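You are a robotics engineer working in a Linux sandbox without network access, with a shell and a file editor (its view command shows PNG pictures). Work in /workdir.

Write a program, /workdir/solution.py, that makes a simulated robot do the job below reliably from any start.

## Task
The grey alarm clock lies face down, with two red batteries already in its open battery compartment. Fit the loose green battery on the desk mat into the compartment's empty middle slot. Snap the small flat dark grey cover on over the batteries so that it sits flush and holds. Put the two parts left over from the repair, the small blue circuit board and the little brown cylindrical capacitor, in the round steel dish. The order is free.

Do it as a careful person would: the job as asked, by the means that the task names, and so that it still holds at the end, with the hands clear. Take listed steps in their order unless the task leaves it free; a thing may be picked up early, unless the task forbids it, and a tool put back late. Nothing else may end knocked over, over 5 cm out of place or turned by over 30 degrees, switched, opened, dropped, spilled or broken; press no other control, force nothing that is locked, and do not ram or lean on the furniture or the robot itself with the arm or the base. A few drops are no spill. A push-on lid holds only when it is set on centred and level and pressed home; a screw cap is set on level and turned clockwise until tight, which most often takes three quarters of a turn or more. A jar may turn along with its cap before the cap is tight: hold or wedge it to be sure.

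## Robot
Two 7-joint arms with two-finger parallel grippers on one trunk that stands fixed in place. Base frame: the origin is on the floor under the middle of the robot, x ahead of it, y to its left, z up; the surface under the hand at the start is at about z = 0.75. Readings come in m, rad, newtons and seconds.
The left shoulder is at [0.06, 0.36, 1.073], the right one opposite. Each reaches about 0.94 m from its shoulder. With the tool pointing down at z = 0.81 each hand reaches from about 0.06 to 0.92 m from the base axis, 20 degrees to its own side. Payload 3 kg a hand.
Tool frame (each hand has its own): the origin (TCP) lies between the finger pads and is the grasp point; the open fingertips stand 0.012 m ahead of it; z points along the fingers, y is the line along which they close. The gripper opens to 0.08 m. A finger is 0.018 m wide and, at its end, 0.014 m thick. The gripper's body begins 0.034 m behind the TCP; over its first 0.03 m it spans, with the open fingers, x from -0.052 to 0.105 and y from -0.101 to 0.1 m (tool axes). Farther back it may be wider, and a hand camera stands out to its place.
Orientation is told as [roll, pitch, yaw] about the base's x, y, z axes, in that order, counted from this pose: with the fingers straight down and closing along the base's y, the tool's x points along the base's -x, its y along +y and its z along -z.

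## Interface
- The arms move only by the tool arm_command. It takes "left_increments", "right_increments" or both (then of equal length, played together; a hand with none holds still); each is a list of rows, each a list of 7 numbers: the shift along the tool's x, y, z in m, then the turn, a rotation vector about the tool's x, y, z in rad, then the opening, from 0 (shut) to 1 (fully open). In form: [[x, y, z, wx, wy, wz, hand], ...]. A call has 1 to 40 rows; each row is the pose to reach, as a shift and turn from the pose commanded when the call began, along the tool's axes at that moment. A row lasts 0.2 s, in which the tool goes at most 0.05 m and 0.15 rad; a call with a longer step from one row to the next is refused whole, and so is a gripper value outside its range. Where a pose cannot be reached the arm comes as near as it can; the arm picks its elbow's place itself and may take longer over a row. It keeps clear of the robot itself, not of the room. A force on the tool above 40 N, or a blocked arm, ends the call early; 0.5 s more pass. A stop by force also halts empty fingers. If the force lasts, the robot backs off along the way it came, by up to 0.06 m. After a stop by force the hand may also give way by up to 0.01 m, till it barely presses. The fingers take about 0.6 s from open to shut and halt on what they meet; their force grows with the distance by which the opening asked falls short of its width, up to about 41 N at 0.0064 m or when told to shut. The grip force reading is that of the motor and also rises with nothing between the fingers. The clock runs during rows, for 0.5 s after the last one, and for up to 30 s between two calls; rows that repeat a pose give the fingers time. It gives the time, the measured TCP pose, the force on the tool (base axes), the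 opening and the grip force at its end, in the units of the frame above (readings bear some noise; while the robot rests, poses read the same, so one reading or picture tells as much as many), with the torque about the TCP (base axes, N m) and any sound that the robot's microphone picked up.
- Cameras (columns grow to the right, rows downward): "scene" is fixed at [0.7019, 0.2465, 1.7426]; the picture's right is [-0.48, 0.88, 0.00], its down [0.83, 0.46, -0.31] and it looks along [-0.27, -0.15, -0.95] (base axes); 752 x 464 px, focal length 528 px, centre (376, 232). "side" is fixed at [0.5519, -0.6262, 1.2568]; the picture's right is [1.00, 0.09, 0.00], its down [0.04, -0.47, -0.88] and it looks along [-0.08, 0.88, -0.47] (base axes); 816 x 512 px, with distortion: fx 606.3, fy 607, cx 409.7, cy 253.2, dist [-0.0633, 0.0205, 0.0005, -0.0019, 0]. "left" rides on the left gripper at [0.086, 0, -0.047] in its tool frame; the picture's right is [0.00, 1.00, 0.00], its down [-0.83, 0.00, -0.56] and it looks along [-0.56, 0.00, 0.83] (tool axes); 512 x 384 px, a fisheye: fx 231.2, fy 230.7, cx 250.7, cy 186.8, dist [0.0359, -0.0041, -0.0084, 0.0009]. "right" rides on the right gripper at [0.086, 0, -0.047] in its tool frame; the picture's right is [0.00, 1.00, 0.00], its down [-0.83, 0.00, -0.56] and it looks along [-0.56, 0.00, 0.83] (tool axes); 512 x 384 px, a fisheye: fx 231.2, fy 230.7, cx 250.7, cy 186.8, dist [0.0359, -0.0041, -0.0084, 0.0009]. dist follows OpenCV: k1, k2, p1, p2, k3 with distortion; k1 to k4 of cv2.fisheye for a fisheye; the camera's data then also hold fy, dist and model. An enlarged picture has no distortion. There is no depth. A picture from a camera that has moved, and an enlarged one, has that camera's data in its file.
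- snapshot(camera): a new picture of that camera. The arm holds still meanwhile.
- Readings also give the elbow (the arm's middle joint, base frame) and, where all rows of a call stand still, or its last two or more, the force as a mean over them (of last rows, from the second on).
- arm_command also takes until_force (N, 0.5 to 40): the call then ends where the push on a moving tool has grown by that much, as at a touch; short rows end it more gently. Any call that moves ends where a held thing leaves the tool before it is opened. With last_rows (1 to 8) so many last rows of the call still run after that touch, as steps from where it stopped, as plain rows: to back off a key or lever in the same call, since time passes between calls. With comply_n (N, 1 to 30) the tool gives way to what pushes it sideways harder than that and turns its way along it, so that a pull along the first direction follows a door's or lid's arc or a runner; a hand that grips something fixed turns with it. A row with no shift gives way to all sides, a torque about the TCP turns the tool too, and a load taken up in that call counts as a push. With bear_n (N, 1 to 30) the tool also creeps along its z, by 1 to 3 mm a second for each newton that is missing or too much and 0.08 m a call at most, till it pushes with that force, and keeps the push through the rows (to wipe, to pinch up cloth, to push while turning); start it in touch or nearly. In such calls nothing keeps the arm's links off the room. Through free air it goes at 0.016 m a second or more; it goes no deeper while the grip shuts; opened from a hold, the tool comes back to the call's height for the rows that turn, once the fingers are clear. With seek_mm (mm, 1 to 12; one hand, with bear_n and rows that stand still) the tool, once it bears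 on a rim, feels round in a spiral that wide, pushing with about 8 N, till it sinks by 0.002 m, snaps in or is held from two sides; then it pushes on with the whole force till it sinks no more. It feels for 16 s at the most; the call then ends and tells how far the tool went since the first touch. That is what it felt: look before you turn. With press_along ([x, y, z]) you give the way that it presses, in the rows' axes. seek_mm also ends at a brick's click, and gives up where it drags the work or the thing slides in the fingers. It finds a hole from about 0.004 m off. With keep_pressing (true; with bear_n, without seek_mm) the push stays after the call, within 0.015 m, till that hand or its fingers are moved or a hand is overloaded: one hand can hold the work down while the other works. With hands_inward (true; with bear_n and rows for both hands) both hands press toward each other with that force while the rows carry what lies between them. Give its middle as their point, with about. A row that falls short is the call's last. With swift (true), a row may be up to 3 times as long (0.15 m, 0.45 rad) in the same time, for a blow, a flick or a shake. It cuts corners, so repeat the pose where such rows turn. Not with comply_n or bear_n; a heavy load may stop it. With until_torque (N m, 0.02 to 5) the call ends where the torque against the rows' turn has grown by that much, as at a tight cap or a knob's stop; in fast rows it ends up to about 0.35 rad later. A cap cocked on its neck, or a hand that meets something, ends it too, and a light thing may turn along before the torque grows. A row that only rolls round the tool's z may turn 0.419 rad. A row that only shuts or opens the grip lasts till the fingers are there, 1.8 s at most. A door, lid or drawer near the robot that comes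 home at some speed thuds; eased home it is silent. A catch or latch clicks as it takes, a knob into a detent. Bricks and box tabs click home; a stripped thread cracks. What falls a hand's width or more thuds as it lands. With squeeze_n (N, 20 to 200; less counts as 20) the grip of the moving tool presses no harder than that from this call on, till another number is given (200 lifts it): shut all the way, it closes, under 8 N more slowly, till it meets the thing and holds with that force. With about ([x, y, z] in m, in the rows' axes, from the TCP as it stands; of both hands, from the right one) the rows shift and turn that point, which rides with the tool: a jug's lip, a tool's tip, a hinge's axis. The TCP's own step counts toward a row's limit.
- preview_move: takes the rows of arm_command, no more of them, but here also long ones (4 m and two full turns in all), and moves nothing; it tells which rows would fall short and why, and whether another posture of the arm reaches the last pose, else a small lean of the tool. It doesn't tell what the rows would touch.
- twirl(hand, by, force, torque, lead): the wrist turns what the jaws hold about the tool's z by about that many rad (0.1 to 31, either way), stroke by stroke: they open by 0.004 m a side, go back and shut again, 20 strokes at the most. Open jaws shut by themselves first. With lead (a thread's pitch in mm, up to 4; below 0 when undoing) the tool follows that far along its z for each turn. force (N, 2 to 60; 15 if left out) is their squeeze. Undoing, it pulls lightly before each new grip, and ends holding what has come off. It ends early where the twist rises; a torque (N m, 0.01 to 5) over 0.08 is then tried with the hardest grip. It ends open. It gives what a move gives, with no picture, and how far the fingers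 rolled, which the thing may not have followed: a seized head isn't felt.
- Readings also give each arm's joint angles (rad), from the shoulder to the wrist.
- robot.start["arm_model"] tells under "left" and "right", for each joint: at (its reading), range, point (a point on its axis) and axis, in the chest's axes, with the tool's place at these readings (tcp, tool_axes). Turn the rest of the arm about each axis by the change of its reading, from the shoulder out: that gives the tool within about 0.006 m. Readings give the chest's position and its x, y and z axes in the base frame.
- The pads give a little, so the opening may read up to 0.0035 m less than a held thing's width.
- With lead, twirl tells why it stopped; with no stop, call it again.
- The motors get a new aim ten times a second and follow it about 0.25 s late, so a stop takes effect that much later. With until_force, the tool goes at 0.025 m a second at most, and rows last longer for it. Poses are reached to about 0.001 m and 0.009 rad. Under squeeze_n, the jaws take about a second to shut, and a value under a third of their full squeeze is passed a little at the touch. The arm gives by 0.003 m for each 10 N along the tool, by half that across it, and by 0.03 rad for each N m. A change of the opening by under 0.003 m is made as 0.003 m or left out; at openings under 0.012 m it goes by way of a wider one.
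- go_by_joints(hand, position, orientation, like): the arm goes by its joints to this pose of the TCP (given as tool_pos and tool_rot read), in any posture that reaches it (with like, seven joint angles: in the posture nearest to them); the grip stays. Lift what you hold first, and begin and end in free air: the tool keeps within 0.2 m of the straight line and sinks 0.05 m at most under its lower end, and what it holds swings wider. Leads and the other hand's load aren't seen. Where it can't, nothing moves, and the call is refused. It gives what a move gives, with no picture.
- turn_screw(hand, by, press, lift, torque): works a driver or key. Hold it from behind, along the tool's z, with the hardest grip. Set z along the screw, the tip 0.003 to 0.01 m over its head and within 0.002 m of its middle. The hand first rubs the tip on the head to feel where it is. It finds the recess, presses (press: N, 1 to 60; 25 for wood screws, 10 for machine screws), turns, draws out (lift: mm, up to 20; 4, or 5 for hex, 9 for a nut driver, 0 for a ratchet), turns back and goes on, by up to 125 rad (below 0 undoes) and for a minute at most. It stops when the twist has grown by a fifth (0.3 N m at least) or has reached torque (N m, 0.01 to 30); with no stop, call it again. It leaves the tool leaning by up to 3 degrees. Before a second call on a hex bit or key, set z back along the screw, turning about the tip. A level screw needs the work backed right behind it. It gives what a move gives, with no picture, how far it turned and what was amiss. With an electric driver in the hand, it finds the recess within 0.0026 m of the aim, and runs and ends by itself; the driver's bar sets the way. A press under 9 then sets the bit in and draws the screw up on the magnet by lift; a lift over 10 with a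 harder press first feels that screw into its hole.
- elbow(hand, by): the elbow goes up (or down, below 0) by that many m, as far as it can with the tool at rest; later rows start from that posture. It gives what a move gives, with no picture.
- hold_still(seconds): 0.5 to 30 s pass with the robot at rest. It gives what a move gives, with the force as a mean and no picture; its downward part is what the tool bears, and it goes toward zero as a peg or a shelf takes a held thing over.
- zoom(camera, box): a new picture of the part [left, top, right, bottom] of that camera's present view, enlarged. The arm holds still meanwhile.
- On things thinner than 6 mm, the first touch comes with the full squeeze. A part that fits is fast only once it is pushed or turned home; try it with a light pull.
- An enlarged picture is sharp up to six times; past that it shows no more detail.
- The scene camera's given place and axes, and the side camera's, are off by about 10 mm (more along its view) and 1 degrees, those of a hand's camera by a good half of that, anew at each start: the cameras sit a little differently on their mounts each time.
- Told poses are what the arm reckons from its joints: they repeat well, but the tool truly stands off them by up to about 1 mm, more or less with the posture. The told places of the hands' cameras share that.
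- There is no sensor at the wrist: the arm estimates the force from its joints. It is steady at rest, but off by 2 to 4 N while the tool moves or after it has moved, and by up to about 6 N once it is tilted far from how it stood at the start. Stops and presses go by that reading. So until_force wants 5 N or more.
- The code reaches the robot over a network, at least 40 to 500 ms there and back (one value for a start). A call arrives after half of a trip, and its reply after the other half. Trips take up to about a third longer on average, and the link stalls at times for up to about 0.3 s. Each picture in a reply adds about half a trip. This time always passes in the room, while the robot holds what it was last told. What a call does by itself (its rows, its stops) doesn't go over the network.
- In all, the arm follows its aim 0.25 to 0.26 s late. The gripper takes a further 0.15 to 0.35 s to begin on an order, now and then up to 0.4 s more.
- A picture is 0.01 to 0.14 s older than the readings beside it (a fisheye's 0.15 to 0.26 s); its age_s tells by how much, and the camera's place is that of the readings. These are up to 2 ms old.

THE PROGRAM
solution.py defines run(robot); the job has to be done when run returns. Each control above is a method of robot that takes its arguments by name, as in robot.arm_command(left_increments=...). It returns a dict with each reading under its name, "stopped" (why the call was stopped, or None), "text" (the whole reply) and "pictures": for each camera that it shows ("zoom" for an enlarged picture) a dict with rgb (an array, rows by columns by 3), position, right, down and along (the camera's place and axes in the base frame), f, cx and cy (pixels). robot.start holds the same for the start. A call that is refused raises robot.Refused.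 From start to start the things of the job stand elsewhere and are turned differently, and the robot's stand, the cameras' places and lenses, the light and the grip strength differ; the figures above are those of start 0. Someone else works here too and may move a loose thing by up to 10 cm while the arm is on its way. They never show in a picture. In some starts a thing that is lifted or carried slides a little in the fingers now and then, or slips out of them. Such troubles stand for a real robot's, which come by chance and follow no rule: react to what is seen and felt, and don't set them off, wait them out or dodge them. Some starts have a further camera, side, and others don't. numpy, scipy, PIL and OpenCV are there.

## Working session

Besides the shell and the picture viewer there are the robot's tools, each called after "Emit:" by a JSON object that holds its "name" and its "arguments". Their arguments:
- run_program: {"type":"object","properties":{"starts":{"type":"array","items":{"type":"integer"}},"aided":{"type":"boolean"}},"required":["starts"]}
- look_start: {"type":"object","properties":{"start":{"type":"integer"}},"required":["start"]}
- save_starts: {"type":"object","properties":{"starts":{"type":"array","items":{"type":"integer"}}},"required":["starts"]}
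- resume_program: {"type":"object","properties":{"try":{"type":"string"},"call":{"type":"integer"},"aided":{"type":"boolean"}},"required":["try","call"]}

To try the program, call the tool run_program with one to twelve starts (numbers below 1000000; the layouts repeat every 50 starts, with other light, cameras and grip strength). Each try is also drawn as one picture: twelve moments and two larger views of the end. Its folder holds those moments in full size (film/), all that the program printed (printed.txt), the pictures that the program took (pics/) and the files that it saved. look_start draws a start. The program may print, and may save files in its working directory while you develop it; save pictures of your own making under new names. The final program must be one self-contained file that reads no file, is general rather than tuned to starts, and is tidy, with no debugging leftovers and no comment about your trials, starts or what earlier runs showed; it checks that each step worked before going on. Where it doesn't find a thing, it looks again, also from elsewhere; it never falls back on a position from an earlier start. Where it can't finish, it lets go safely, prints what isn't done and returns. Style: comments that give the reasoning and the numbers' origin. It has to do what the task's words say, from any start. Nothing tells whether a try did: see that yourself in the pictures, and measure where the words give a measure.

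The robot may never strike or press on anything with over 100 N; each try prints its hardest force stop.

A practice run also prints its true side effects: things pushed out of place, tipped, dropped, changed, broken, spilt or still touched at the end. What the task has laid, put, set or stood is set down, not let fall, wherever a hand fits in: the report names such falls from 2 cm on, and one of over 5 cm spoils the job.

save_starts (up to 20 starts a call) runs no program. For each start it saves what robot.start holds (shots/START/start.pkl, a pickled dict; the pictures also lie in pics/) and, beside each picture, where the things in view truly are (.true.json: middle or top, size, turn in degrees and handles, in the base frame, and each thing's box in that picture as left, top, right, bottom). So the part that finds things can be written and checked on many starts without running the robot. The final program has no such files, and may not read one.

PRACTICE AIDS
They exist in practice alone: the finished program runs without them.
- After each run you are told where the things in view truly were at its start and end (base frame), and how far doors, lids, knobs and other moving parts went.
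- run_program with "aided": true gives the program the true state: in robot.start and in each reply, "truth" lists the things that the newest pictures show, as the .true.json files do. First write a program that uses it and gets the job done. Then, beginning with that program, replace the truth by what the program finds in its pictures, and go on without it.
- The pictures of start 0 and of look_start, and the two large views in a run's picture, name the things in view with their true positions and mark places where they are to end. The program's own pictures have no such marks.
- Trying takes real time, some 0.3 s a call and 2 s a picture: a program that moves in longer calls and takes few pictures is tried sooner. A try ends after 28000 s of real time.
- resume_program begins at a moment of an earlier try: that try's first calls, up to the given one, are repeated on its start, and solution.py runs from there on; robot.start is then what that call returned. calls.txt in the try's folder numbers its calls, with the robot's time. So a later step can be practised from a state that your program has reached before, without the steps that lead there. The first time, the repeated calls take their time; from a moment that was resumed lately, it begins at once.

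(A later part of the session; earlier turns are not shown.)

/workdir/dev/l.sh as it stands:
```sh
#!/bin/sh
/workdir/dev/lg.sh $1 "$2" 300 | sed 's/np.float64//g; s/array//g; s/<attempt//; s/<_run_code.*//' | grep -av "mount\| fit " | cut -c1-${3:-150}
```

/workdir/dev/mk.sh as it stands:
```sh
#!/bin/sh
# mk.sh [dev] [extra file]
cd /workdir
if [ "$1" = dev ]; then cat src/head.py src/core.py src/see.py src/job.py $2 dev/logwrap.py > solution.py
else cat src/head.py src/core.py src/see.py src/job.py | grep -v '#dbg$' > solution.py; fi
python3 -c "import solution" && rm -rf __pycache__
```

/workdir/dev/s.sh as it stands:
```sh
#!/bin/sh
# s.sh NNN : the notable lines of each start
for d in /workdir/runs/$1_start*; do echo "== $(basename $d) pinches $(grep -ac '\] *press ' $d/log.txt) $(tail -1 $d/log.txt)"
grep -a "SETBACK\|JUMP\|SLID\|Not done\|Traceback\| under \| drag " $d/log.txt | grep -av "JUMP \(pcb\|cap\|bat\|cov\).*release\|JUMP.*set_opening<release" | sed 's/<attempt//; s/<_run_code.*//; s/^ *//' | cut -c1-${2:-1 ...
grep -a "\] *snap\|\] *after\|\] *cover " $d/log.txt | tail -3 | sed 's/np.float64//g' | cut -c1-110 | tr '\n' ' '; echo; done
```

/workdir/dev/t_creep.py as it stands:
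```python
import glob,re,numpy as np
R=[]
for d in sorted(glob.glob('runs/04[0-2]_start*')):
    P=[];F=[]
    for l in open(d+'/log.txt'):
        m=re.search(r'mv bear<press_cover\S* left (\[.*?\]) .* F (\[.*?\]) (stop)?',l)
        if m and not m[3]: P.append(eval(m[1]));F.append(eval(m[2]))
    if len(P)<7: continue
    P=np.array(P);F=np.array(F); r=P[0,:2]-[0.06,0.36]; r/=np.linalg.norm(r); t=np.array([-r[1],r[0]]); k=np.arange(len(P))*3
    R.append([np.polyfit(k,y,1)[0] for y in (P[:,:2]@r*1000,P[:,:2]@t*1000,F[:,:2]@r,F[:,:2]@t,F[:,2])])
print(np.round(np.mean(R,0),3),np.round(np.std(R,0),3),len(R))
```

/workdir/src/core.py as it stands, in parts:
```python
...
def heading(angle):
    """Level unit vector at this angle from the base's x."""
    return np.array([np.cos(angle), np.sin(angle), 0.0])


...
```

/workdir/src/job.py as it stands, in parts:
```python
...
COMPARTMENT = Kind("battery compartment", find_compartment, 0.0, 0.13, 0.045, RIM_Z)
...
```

Emit:
{"name": "run_program", "arguments": {"starts": [2030,2031,2039,2040,2041,2042], "aided": true}}

```text
start 2030: the program ran to its end; ended at 448 s after 291 calls; force stops 0; side effects: none; picture: runs/044_start2030/film.png
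truly, at the start (base frame, m): small battery middle [0.511, -0.053, 0.758], turned 26.0 degrees; centre clock battery slot top [0.603, 0.225, 0.779], turned -95.0 degrees; alarm clock middle [0.605, 0.246, 0.772], turned -95.0 degrees; salvaged circuit board middle [0.489, -0.152, 0.757], turned -166.0 degrees; steel parts dish middle [0.68, -0.1, 0.774], turned -90.0 degrees; capacitor middle [0.561, -0.021, 0.759], turned -112.0 degrees; test lead plug middle [0.485, 0.276, 0.787], turned -5.0 degrees; test lead plug middle [0.486, 0.29, 0.787], turned -5.0 degrees; range dial middle [0.481, 0.325, 0.783], turned to 135.0 degrees (shut 0.0, open 270.0); ribbon cable middle [0.567, 0.246, 0.777], its own corners [[0.564, 0.254, 0.762], [0.564, 0.237, 0.762], [0.577, 0.237, 0.788], [0.578, 0.254, 0.788]], 53% lying open; small battery middle [0.591, 0.227, 0.785], turned -92.0 degrees; multimeter middle [0.481, 0.329, 0.766], turned -5.0 degrees; small battery middle [0.614, 0.224, 0.785], turned -92.0 degrees; clock circuit board middle [0.549, 0.239, 0.757], turned -90.0 degrees; test probe middle [0.557, 0.321, 0.759], turned -88.0 degrees; flat brush middle [0.579, 0.156, 0.774], turned 171.0 degrees
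truly, at the end (base frame, m): small battery middle [0.603, 0.228, 0.784], turned -95.0 degrees; centre clock battery slot top [0.603, 0.228, 0.779], turned -95.0 degrees; alarm clock middle [0.605, 0.249, 0.772], turned -95.0 degrees; salvaged circuit board middle [0.698, -0.097, 0.771], turned 97.0 degrees; steel parts dish middle [0.68, -0.1, 0.774], turned -90.0 degrees; capacitor middle [0.655, -0.114, 0.773], turned 98.0 degrees; fine brush middle [0.536, 0.505, 0.756], turned -22.0 degrees; range dial middle [0.481, 0.325, 0.783], turned to 135.0 degrees (shut 0.0, open 270.0); multimeter middle [0.481, 0.329, 0.766], turned -5.0 degrees; test lead plug middle [0.486, 0.29, 0.787], turned -5.0 degrees; test lead plug middle [0.485, 0.276, 0.787], turned -5.0 degrees; test probe middle [0.557, 0.321, 0.759], turned -88.0 degrees; phone middle [0.523, 0.649, 0.758], turned -70.0 degrees; phone charger middle [0.497, 0.739, 0.818], turned -90.0 degrees; ctrl key middle [0.671, 0.444, 0.782], slid to -0.0 (shut 0.0, open 0.004); sys key middle [0.67, 0.42, 0.782], slid to -0.0 (shut 0.0, open 0.004)
truly, parts that move: range dial turns from 0 (shut) to 270 (open) degrees: 135 at the start, 135 to 135 on the way, 135 at the end; menu mouse button slides from 0 (shut) to 1 (open) mm: -0 at the start, -0 to -0 on the way, -0 at the end; keypad enter key slides from 0 (shut) to 4 (open) mm: -0 at the start, -0 to -0 on the way, -0 at the end; scroll wheel turns from 0 (shut) to 360 (open) degrees: -0 at the start, -0 to -0 on the way, -0 at the end; monitor power button slides from 0 (shut) to 2 (open) mm: -0 at the start, -0 to -0 on the way, -0 at the end; keypad plus key slides from 0 (shut) to 4 (open) mm: -0 at the start, -0 to -0 on the way, -0 at the end; keypad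 minus key slides from 0 (shut) to 4 (open) mm: -0 at the start, -0 to -0 on the way, -0 at the end; keypad six key slides from 0 (shut) to 4 (open) mm: -0 at the start, -0 to -0 on the way, -0 at the end

start 2031: the program ran to its end; ended at 439 s after 270 calls; force stops 0; side effects: none; picture: runs/044_start2031/film.png
truly, at the start (base frame, m): small battery middle [0.423, -0.204, 0.758], turned -172.0 degrees; centre clock battery slot top [0.603, 0.175, 0.779], turned -95.0 degrees; alarm clock middle [0.605, 0.196, 0.772], turned -95.0 degrees; salvaged circuit board middle [0.564, -0.241, 0.757], turned 123.0 degrees; steel parts dish middle [0.711, -0.182, 0.774], turned 89.0 degrees; capacitor middle [0.483, -0.132, 0.759], turned 103.0 degrees; test lead plug middle [0.485, 0.227, 0.787], turned -5.0 degrees; test lead plug middle [0.486, 0.24, 0.787], turned -5.0 degrees; small battery middle [0.591, 0.177, 0.785], turned -92.0 degrees; ribbon cable middle [0.567, 0.196, 0.777], its own corners [[0.564, 0.204, 0.762], [0.564, 0.187, 0.762], [0.577, 0.188, 0.788], [0.578, 0.205, 0.788]], 53% lying open; small battery middle [0.614, 0.175, 0.785], turned -92.0 degrees; range dial middle [0.481, 0.275, 0.783], turned to 135.0 degrees (shut 0.0, open 270.0); clock circuit board middle [0.549, 0.19, 0.757], turned -90.0 degrees; flat brush middle [0.579, 0.107, 0.774], turned 171.0 degrees; second alt key middle [0.665, 0.204, 0.782], slid to -0.0 (shut 0.0, open 0.004); multimeter middle [0.481, 0.279, 0.766], turned -5.0 degrees
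truly, at the end (base frame, m): small battery middle [0.601, 0.178, 0.784], turned -93.0 degrees; centre clock battery slot top [0.601, 0.178, 0.779], turned -93.0 degrees; alarm clock middle [0.602, 0.198, 0.772], turned -93.0 degrees; salvaged circuit board middle [0.728, -0.182, 0.771], turned 91.0 degrees; steel parts dish middle [0.711, -0.182, 0.774], turned 89.0 degrees; capacitor middle [0.683, -0.175, 0.773], turned -90.0 degrees; fine brush middle [0.536, 0.455, 0.756], turned -22.0 degrees; phone charger middle [0.497, 0.69, 0.818], turned -90.0 degrees; phone middle [0.523, 0.6, 0.758], turned -70.0 degrees; lamp adaptor middle [0.531, 0.69, 0.822], turned -90.0 degrees; travel adaptor middle [0.449, 0.686, 0.798], turned -90.0 degrees; lamp lead middle [0.576, 0.685, 0.812]; range dial middle [0.481, 0.275, 0.783], turned to 135.0 degrees (shut 0.0, open 270.0); multimeter middle [0.481, 0.279, 0.766], turned -5.0 degrees; test lead plug middle [0.486, 0.24, 0.787], turned -5.0 degrees; ctrl key middle [0.671, 0.394, 0.782], slid to -0.0 (shut 0.0, open 0.004)
truly, parts that move: range dial turns from 0 (shut) to 270 (open) degrees: 135 at the start, 135 to 135 on the way, 135 at the end; second alt key slides from 0 (shut) to 4 (open) mm: -0 at the start, -0 to -0 on the way, -0 at the end; menu mouse button slides from 0 (shut) to 1 (open) mm: -0 at the start, -0 to -0 on the way, -0 at the end; scroll wheel turns from 0 (shut) to 360 (open) degrees: -0 at the start, -0 to -0 on the way, -0 at the end; keypad enter key slides from 0 (shut) to 4 (open) mm: -0 at the start, -0 to -0 on the way, -0 at the end; keypad period key slides from 0 (shut) to 4 (open) mm: -0 at the start, -0 to -0 on the way, -0 at the end; main mouse button slides from 0 (shut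) to 1 (open) mm: -0 at the start, -0 to -0 on the way, -0 at the end; monitor power button slides from 0 (shut) to 2 (open) mm: -0 at the start, -0 to -0 on the way, -0 at the end

start 2039: the program ran to its end; ended at 493 s after 261 calls; force stops 0; side effects: none; picture: runs/044_start2039/film.png
truly, at the start (base frame, m): small battery middle [0.507, -0.152, 0.758], turned -125.0 degrees; centre clock battery slot top [0.653, 0.225, 0.779], turned -95.0 degrees; alarm clock middle [0.655, 0.246, 0.772], turned -95.0 degrees; salvaged circuit board middle [0.602, -0.186, 0.757], turned 18.0 degrees; steel parts dish middle [0.738, -0.128, 0.774], turned -83.0 degrees; capacitor middle [0.522, -0.021, 0.759], turned -133.0 degrees; test lead plug middle [0.535, 0.277, 0.787], turned -5.0 degrees; test lead plug middle [0.536, 0.29, 0.787], turned -5.0 degrees; small battery middle [0.641, 0.227, 0.785], turned -92.0 degrees; ribbon cable middle [0.617, 0.246, 0.777], its own corners [[0.614, 0.254, 0.762], [0.614, 0.237, 0.762], [0.627, 0.238, 0.788], [0.628, 0.255, 0.788]], 53% lying open; small battery middle [0.664, 0.225, 0.785], turned -92.0 degrees; range dial middle [0.531, 0.325, 0.783], turned to 135.0 degrees (shut 0.0, open 270.0); clock circuit board middle [0.599, 0.24, 0.757], turned -90.0 degrees; flat brush middle [0.629, 0.157, 0.774], turned 171.0 degrees; multimeter middle [0.531, 0.329, 0.766], turned -5.0 degrees; second alt key middle [0.715, 0.254, 0.782], slid to -0.0 (shut 0.0, open 0.004)
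truly, at the end (base frame, m): small battery middle [0.653, 0.225, 0.784], turned -94.0 degrees; centre clock battery slot top [0.654, 0.225, 0.779], turned -94.0 degrees; alarm clock middle [0.656, 0.246, 0.772], turned -94.0 degrees; salvaged circuit board middle [0.757, -0.126, 0.771], turned -86.0 degrees; steel parts dish middle [0.738, -0.128, 0.774], turned -83.0 degrees; capacitor middle [0.712, -0.13, 0.773], turned 94.0 degrees; range dial middle [0.531, 0.325, 0.783], turned to 135.0 degrees (shut 0.0, open 270.0); fine brush middle [0.586, 0.505, 0.756], turned -22.0 degrees; multimeter middle [0.531, 0.329, 0.766], turned -5.0 degrees; test lead plug middle [0.536, 0.29, 0.787], turned -5.0 degrees; test lead plug middle [0.535, 0.277, 0.787], turned -5.0 degrees; phone middle [0.573, 0.65, 0.758], turned -70.0 degrees; phone charger middle [0.547, 0.74, 0.818], turned -90.0 degrees; test probe middle [0.607, 0.321, 0.759], turned -88.0 degrees; travel adaptor middle [0.499, 0.736, 0.798], turned -90.0 degrees; test lead middle [0.475, 0.399, 0.694]
truly, parts that move: range dial turns from 0 (shut) to 270 (open) degrees: 135 at the start, 135 to 135 on the way, 135 at the end; second alt key slides from 0 (shut) to 4 (open) mm: -0 at the start, -0 to -0 on the way, -0 at the end; menu mouse button slides from 0 (shut) to 1 (open) mm: -0 at the start, -0 to -0 on the way, -0 at the end; scroll wheel turns from 0 (shut) to 360 (open) degrees: -0 at the start, -0 to -0 on the way, -0 at the end; keypad enter key slides from 0 (shut) to 4 (open) mm: -0 at the start, -0 to -0 on the way, -0 at the end; monitor power button slides from 0 (shut) to 2 (open) mm: -0 at the start, -0 to -0 on the way, -0 at the end; keypad plus key slides from 0 (shut) to 4 (open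) mm: -0 at the start, -0 to -0 on the way, -0 at the end; keypad period key slides from 0 (shut) to 4 (open) mm: -0 at the start, -0 to -0 on the way, -0 at the end

start 2040: the program ran to its end; ended at 542 s after 283 calls; force stops 0; side effects: none; picture: runs/044_start2040/film.png
truly, at the start (base frame, m): small battery middle [0.588, -0.02, 0.758], turned 99.0 degrees; centre clock battery slot top [0.653, 0.275, 0.779], turned -95.0 degrees; alarm clock middle [0.655, 0.296, 0.772], turned -95.0 degrees; salvaged circuit board middle [0.544, -0.149, 0.757], turned 120.0 degrees; steel parts dish middle [0.737, -0.096, 0.774], turned 129.0 degrees; capacitor middle [0.616, 0.036, 0.759], turned -180.0 degrees; plastic jug middle [0.684, -0.313, 0.818], turned -10.0 degrees; test lead plug middle [0.535, 0.327, 0.787], turned -5.0 degrees; test lead plug middle [0.536, 0.34, 0.787], turned -5.0 degrees; range dial middle [0.531, 0.375, 0.783], turned to 135.0 degrees (shut 0.0, open 270.0); multimeter middle [0.531, 0.379, 0.766], turned -5.0 degrees; keypad enter key middle [0.718, 0.087, 0.782], slid to -0.0 (shut 0.0, open 0.004); computer power button middle [0.755, -0.453, 1.121], slid to -0.0 (shut 0.0, open 0.002); keypad plus key middle [0.756, 0.086, 0.782], slid to -0.0 (shut 0.0, open 0.004); monitor power button middle [0.97, 0.023, 0.963], slid to -0.0 (shut 0.0, open 0.002); ribbon cable middle [0.617, 0.296, 0.777], its own corners [[0.614, 0.304, 0.762], [0.614, 0.287, 0.762], [0.627, 0.288, 0.788], [0.628, 0.305, 0.788]], 53% lying open
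truly, at the end (base frame, m): small battery middle [0.654, 0.277, 0.784], turned -95.0 degrees; centre clock battery slot top [0.654, 0.277, 0.779], turned -95.0 degrees; alarm clock middle [0.656, 0.298, 0.772], turned -95.0 degrees; salvaged circuit board middle [0.753, -0.094, 0.771], turned 96.0 degrees; steel parts dish middle [0.737, -0.096, 0.774], turned 129.0 degrees; capacitor middle [0.712, -0.107, 0.773], turned 96.0 degrees; range dial middle [0.531, 0.375, 0.783], turned to 135.0 degrees (shut 0.0, open 270.0); test lead plug middle [0.536, 0.34, 0.787], turned -5.0 degrees; multimeter middle [0.531, 0.379, 0.766], turned -5.0 degrees; test lead plug middle [0.535, 0.327, 0.787], turned -5.0 degrees; fine brush middle [0.586, 0.555, 0.756], turned -22.0 degrees; test probe middle [0.607, 0.371, 0.759], turned -88.0 degrees; test lead middle [0.475, 0.449, 0.694]; ribbon cable middle [0.618, 0.298, 0.778], its own corners [[0.615, 0.307, 0.762], [0.616, 0.29, 0.762], [0.628, 0.289, 0.788], [0.63, 0.306, 0.788]], 56% lying open; clock circuit board middle [0.601, 0.291, 0.757], turned -85.0 degrees; sys key middle [0.72, 0.471, 0.782], slid to -0.0 (shut 0.0, open 0.004)
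truly, parts that move: range dial turns from 0 (shut) to 270 (open) degrees: 135 at the start, 135 to 135 on the way, 135 at the end; keypad enter key slides from 0 (shut) to 4 (open) mm: -0 at the start, -0 to -0 on the way, -0 at the end; computer power button slides from 0 (shut) to 2 (open) mm: -0 at the start, -0 to -0 on the way, -0 at the end; keypad plus key slides from 0 (shut) to 4 (open) mm: -0 at the start, -0 to -0 on the way, -0 at the end; monitor power button slides from 0 (shut) to 2 (open) mm: -0 at the start, -0 to -0 on the way, -0 at the end; menu mouse button slides from 0 (shut) to 1 (open) mm: -0 at the start, -0 to -0 on the way, -0 at the end; keypad period key slides from 0 (shut) to 4 (open) mm: -0 at the start, -0 to -0 on the way, -0 at the end; scroll wheel turns from 0 (shut) to 360 (open) degrees: -0 at the start, -0 to -0 on the way, -0 at the end

start 2041: the program ran to its end; ended at 439 s after 248 calls; force stops 0; side effects: none; picture: runs/044_start2041/film.png
truly, at the start (base frame, m): small battery middle [0.368, -0.131, 0.758], turned 55.0 degrees; centre clock battery slot top [0.553, 0.275, 0.779], turned -95.0 degrees; alarm clock middle [0.555, 0.296, 0.772], turned -95.0 degrees; salvaged circuit board middle [0.428, -0.125, 0.757], turned 111.0 degrees; steel parts dish middle [0.603, -0.064, 0.774], turned -43.0 degrees; capacitor middle [0.435, -0.026, 0.759], turned -86.0 degrees; plastic jug middle [0.584, -0.313, 0.818], turned -10.0 degrees; test lead plug middle [0.435, 0.326, 0.787], turned -5.0 degrees; test lead plug middle [0.436, 0.34, 0.787], turned -5.0 degrees; small battery middle [0.541, 0.277, 0.785], turned -92.0 degrees; centre battery spring middle [0.555, 0.299, 0.784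], slid to -0.0 (shut 0.0, open 0.003); ribbon cable middle [0.517, 0.296, 0.777], its own corners [[0.514, 0.304, 0.762], [0.514, 0.287, 0.762], [0.527, 0.287, 0.788], [0.528, 0.304, 0.788]], 53% lying open; monitor power button middle [0.87, 0.023, 0.963], slid to -0.0 (shut 0.0, open 0.002); small battery middle [0.564, 0.274, 0.785], turned -92.0 degrees; range dial middle [0.431, 0.375, 0.783], turned to 135.0 degrees (shut 0.0, open 270.0); second alt key middle [0.615, 0.304, 0.782], slid to -0.0 (shut 0.0, open 0.004)
truly, at the end (base frame, m): small battery middle [0.555, 0.274, 0.784], turned -95.0 degrees; centre clock battery slot top [0.555, 0.274, 0.779], turned -95.0 degrees; alarm clock middle [0.557, 0.294, 0.772], turned -95.0 degrees; salvaged circuit board middle [0.62, -0.06, 0.771], turned 103.0 degrees; steel parts dish middle [0.603, -0.064, 0.774], turned -43.0 degrees; capacitor middle [0.58, -0.078, 0.773], turned 104.0 degrees; range dial middle [0.431, 0.375, 0.783], turned to 135.0 degrees (shut 0.0, open 270.0); test lead plug middle [0.436, 0.34, 0.787], turned -5.0 degrees; multimeter middle [0.431, 0.379, 0.766], turned -5.0 degrees; test lead plug middle [0.435, 0.326, 0.787], turned -5.0 degrees; fine brush middle [0.486, 0.555, 0.756], turned -22.0 degrees; test probe middle [0.507, 0.371, 0.759], turned -88.0 degrees; sys key middle [0.62, 0.47, 0.782], slid to -0.0 (shut 0.0, open 0.004); ctrl key middle [0.621, 0.494, 0.782], slid to -0.0 (shut 0.0, open 0.004); alt key middle [0.619, 0.447, 0.782], slid to -0.0 (shut 0.0, open 0.004); shift key middle [0.64, 0.484, 0.782], slid to -0.0 (shut 0.0, open 0.004)
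truly, parts that move: centre battery spring slides from 0 (shut) to 3 (open) mm: -0 at the start, -0 to 3 on the way, 1.2 at the end; monitor power button slides from 0 (shut) to 2 (open) mm: -0 at the start, -0 to -0 on the way, -0 at the end; range dial turns from 0 (shut) to 270 (open) degrees: 135 at the start, 135 to 135 on the way, 135 at the end; second alt key slides from 0 (shut) to 4 (open) mm: -0 at the start, -0 to -0 on the way, -0 at the end; sys key slides from 0 (shut) to 4 (open) mm: -0 at the start, -0 to -0 on the way, -0 at the end; ctrl key slides from 0 (shut) to 4 (open) mm: -0 at the start, -0 to -0 on the way, -0 at the end; menu mouse button slides from 0 (shut) to 1 (open) mm: -0 at the start, -0 to -0 on the way, -0 at the end; scroll wheel turns from 0 (shut) to 360 (open) degrees: -0 at the start, -0 to -0 on the way, -0 at the end

start 2042: the program ran to its end; ended at 485 s after 250 calls; force stops 0; side effects: none; picture: runs/044_start2042/film.png
truly, at the start (base frame, m): small battery middle [0.452, -0.055, 0.758], turned -174.0 degrees; centre clock battery slot top [0.603, 0.175, 0.779], turned -95.0 degrees; alarm clock middle [0.605, 0.196, 0.772], turned -95.0 degrees; salvaged circuit board middle [0.554, -0.233, 0.757], turned -78.0 degrees; steel parts dish middle [0.714, -0.184, 0.774], turned -88.0 degrees; capacitor middle [0.578, -0.166, 0.759], turned 78.0 degrees; space key middle [0.667, 0.275, 0.782], slid to -0.0 (shut 0.0, open 0.004); n key middle [0.686, 0.258, 0.782], slid to -0.0 (shut 0.0, open 0.004); m key middle [0.685, 0.239, 0.782], slid to -0.0 (shut 0.0, open 0.004); b key middle [0.686, 0.277, 0.782], slid to -0.0 (shut 0.0, open 0.004); second alt key middle [0.665, 0.204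, 0.782], slid to -0.0 (shut 0.0, open 0.004); comma key middle [0.685, 0.22, 0.782], slid to -0.0 (shut 0.0, open 0.004); v key middle [0.687, 0.296, 0.782], slid to -0.0 (shut 0.0, open 0.004); small battery middle [0.614, 0.174, 0.785], turned -92.0 degrees; j key middle [0.704, 0.248, 0.782], slid to -0.0 (shut 0.0, open 0.004); h key middle [0.705, 0.267, 0.782], slid to -0.0 (shut 0.0, open 0.004)
truly, at the end (base frame, m): small battery middle [0.606, 0.177, 0.784], turned -94.0 degrees; centre clock battery slot top [0.606, 0.177, 0.779], turned -94.0 degrees; alarm clock middle [0.607, 0.198, 0.772], turned -94.0 degrees; salvaged circuit board middle [0.732, -0.184, 0.771], turned -90.0 degrees; steel parts dish middle [0.715, -0.184, 0.774], turned -88.0 degrees; capacitor middle [0.688, -0.178, 0.773], turned -90.0 degrees; fine brush middle [0.536, 0.455, 0.756], turned -22.0 degrees; phone charger middle [0.497, 0.689, 0.818], turned -90.0 degrees; phone middle [0.523, 0.599, 0.758], turned -70.0 degrees; lamp adaptor middle [0.531, 0.689, 0.822], turned -90.0 degrees; travel adaptor middle [0.449, 0.686, 0.798], turned -90.0 degrees; range dial middle [0.481, 0.275, 0.783], turned to 135.0 degrees (shut 0.0, open 270.0); lamp lead middle [0.576, 0.685, 0.812]; multimeter middle [0.481, 0.279, 0.766], turned -5.0 degrees; test lead plug middle [0.486, 0.24, 0.787], turned -5.0 degrees; ctrl key middle [0.671, 0.394, 0.782], slid to -0.0 (shut 0.0, open 0.004)
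truly, parts that move: space key slides from 0 (shut) to 4 (open) mm: -0 at the start, -0 to -0 on the way, -0 at the end; n key slides from 0 (shut) to 4 (open) mm: -0 at the start, -0 to -0 on the way, -0 at the end; m key slides from 0 (shut) to 4 (open) mm: -0 at the start, -0 to -0 on the way, -0 at the end; b key slides from 0 (shut) to 4 (open) mm: -0 at the start, -0 to -0 on the way, -0 at the end; second alt key slides from 0 (shut) to 4 (open) mm: -0 at the start, -0 to -0 on the way, -0 at the end; comma key slides from 0 (shut) to 4 (open) mm: -0 at the start, -0 to -0 on the way, -0 at the end; v key slides from 0 (shut) to 4 (open) mm: -0 at the start, -0 to -0 on the way, -0 at the end; j key slides from 0 (shut) to 4 (open) mm: -0 at the start, -0 to -0 on the way, -0 at the end
```

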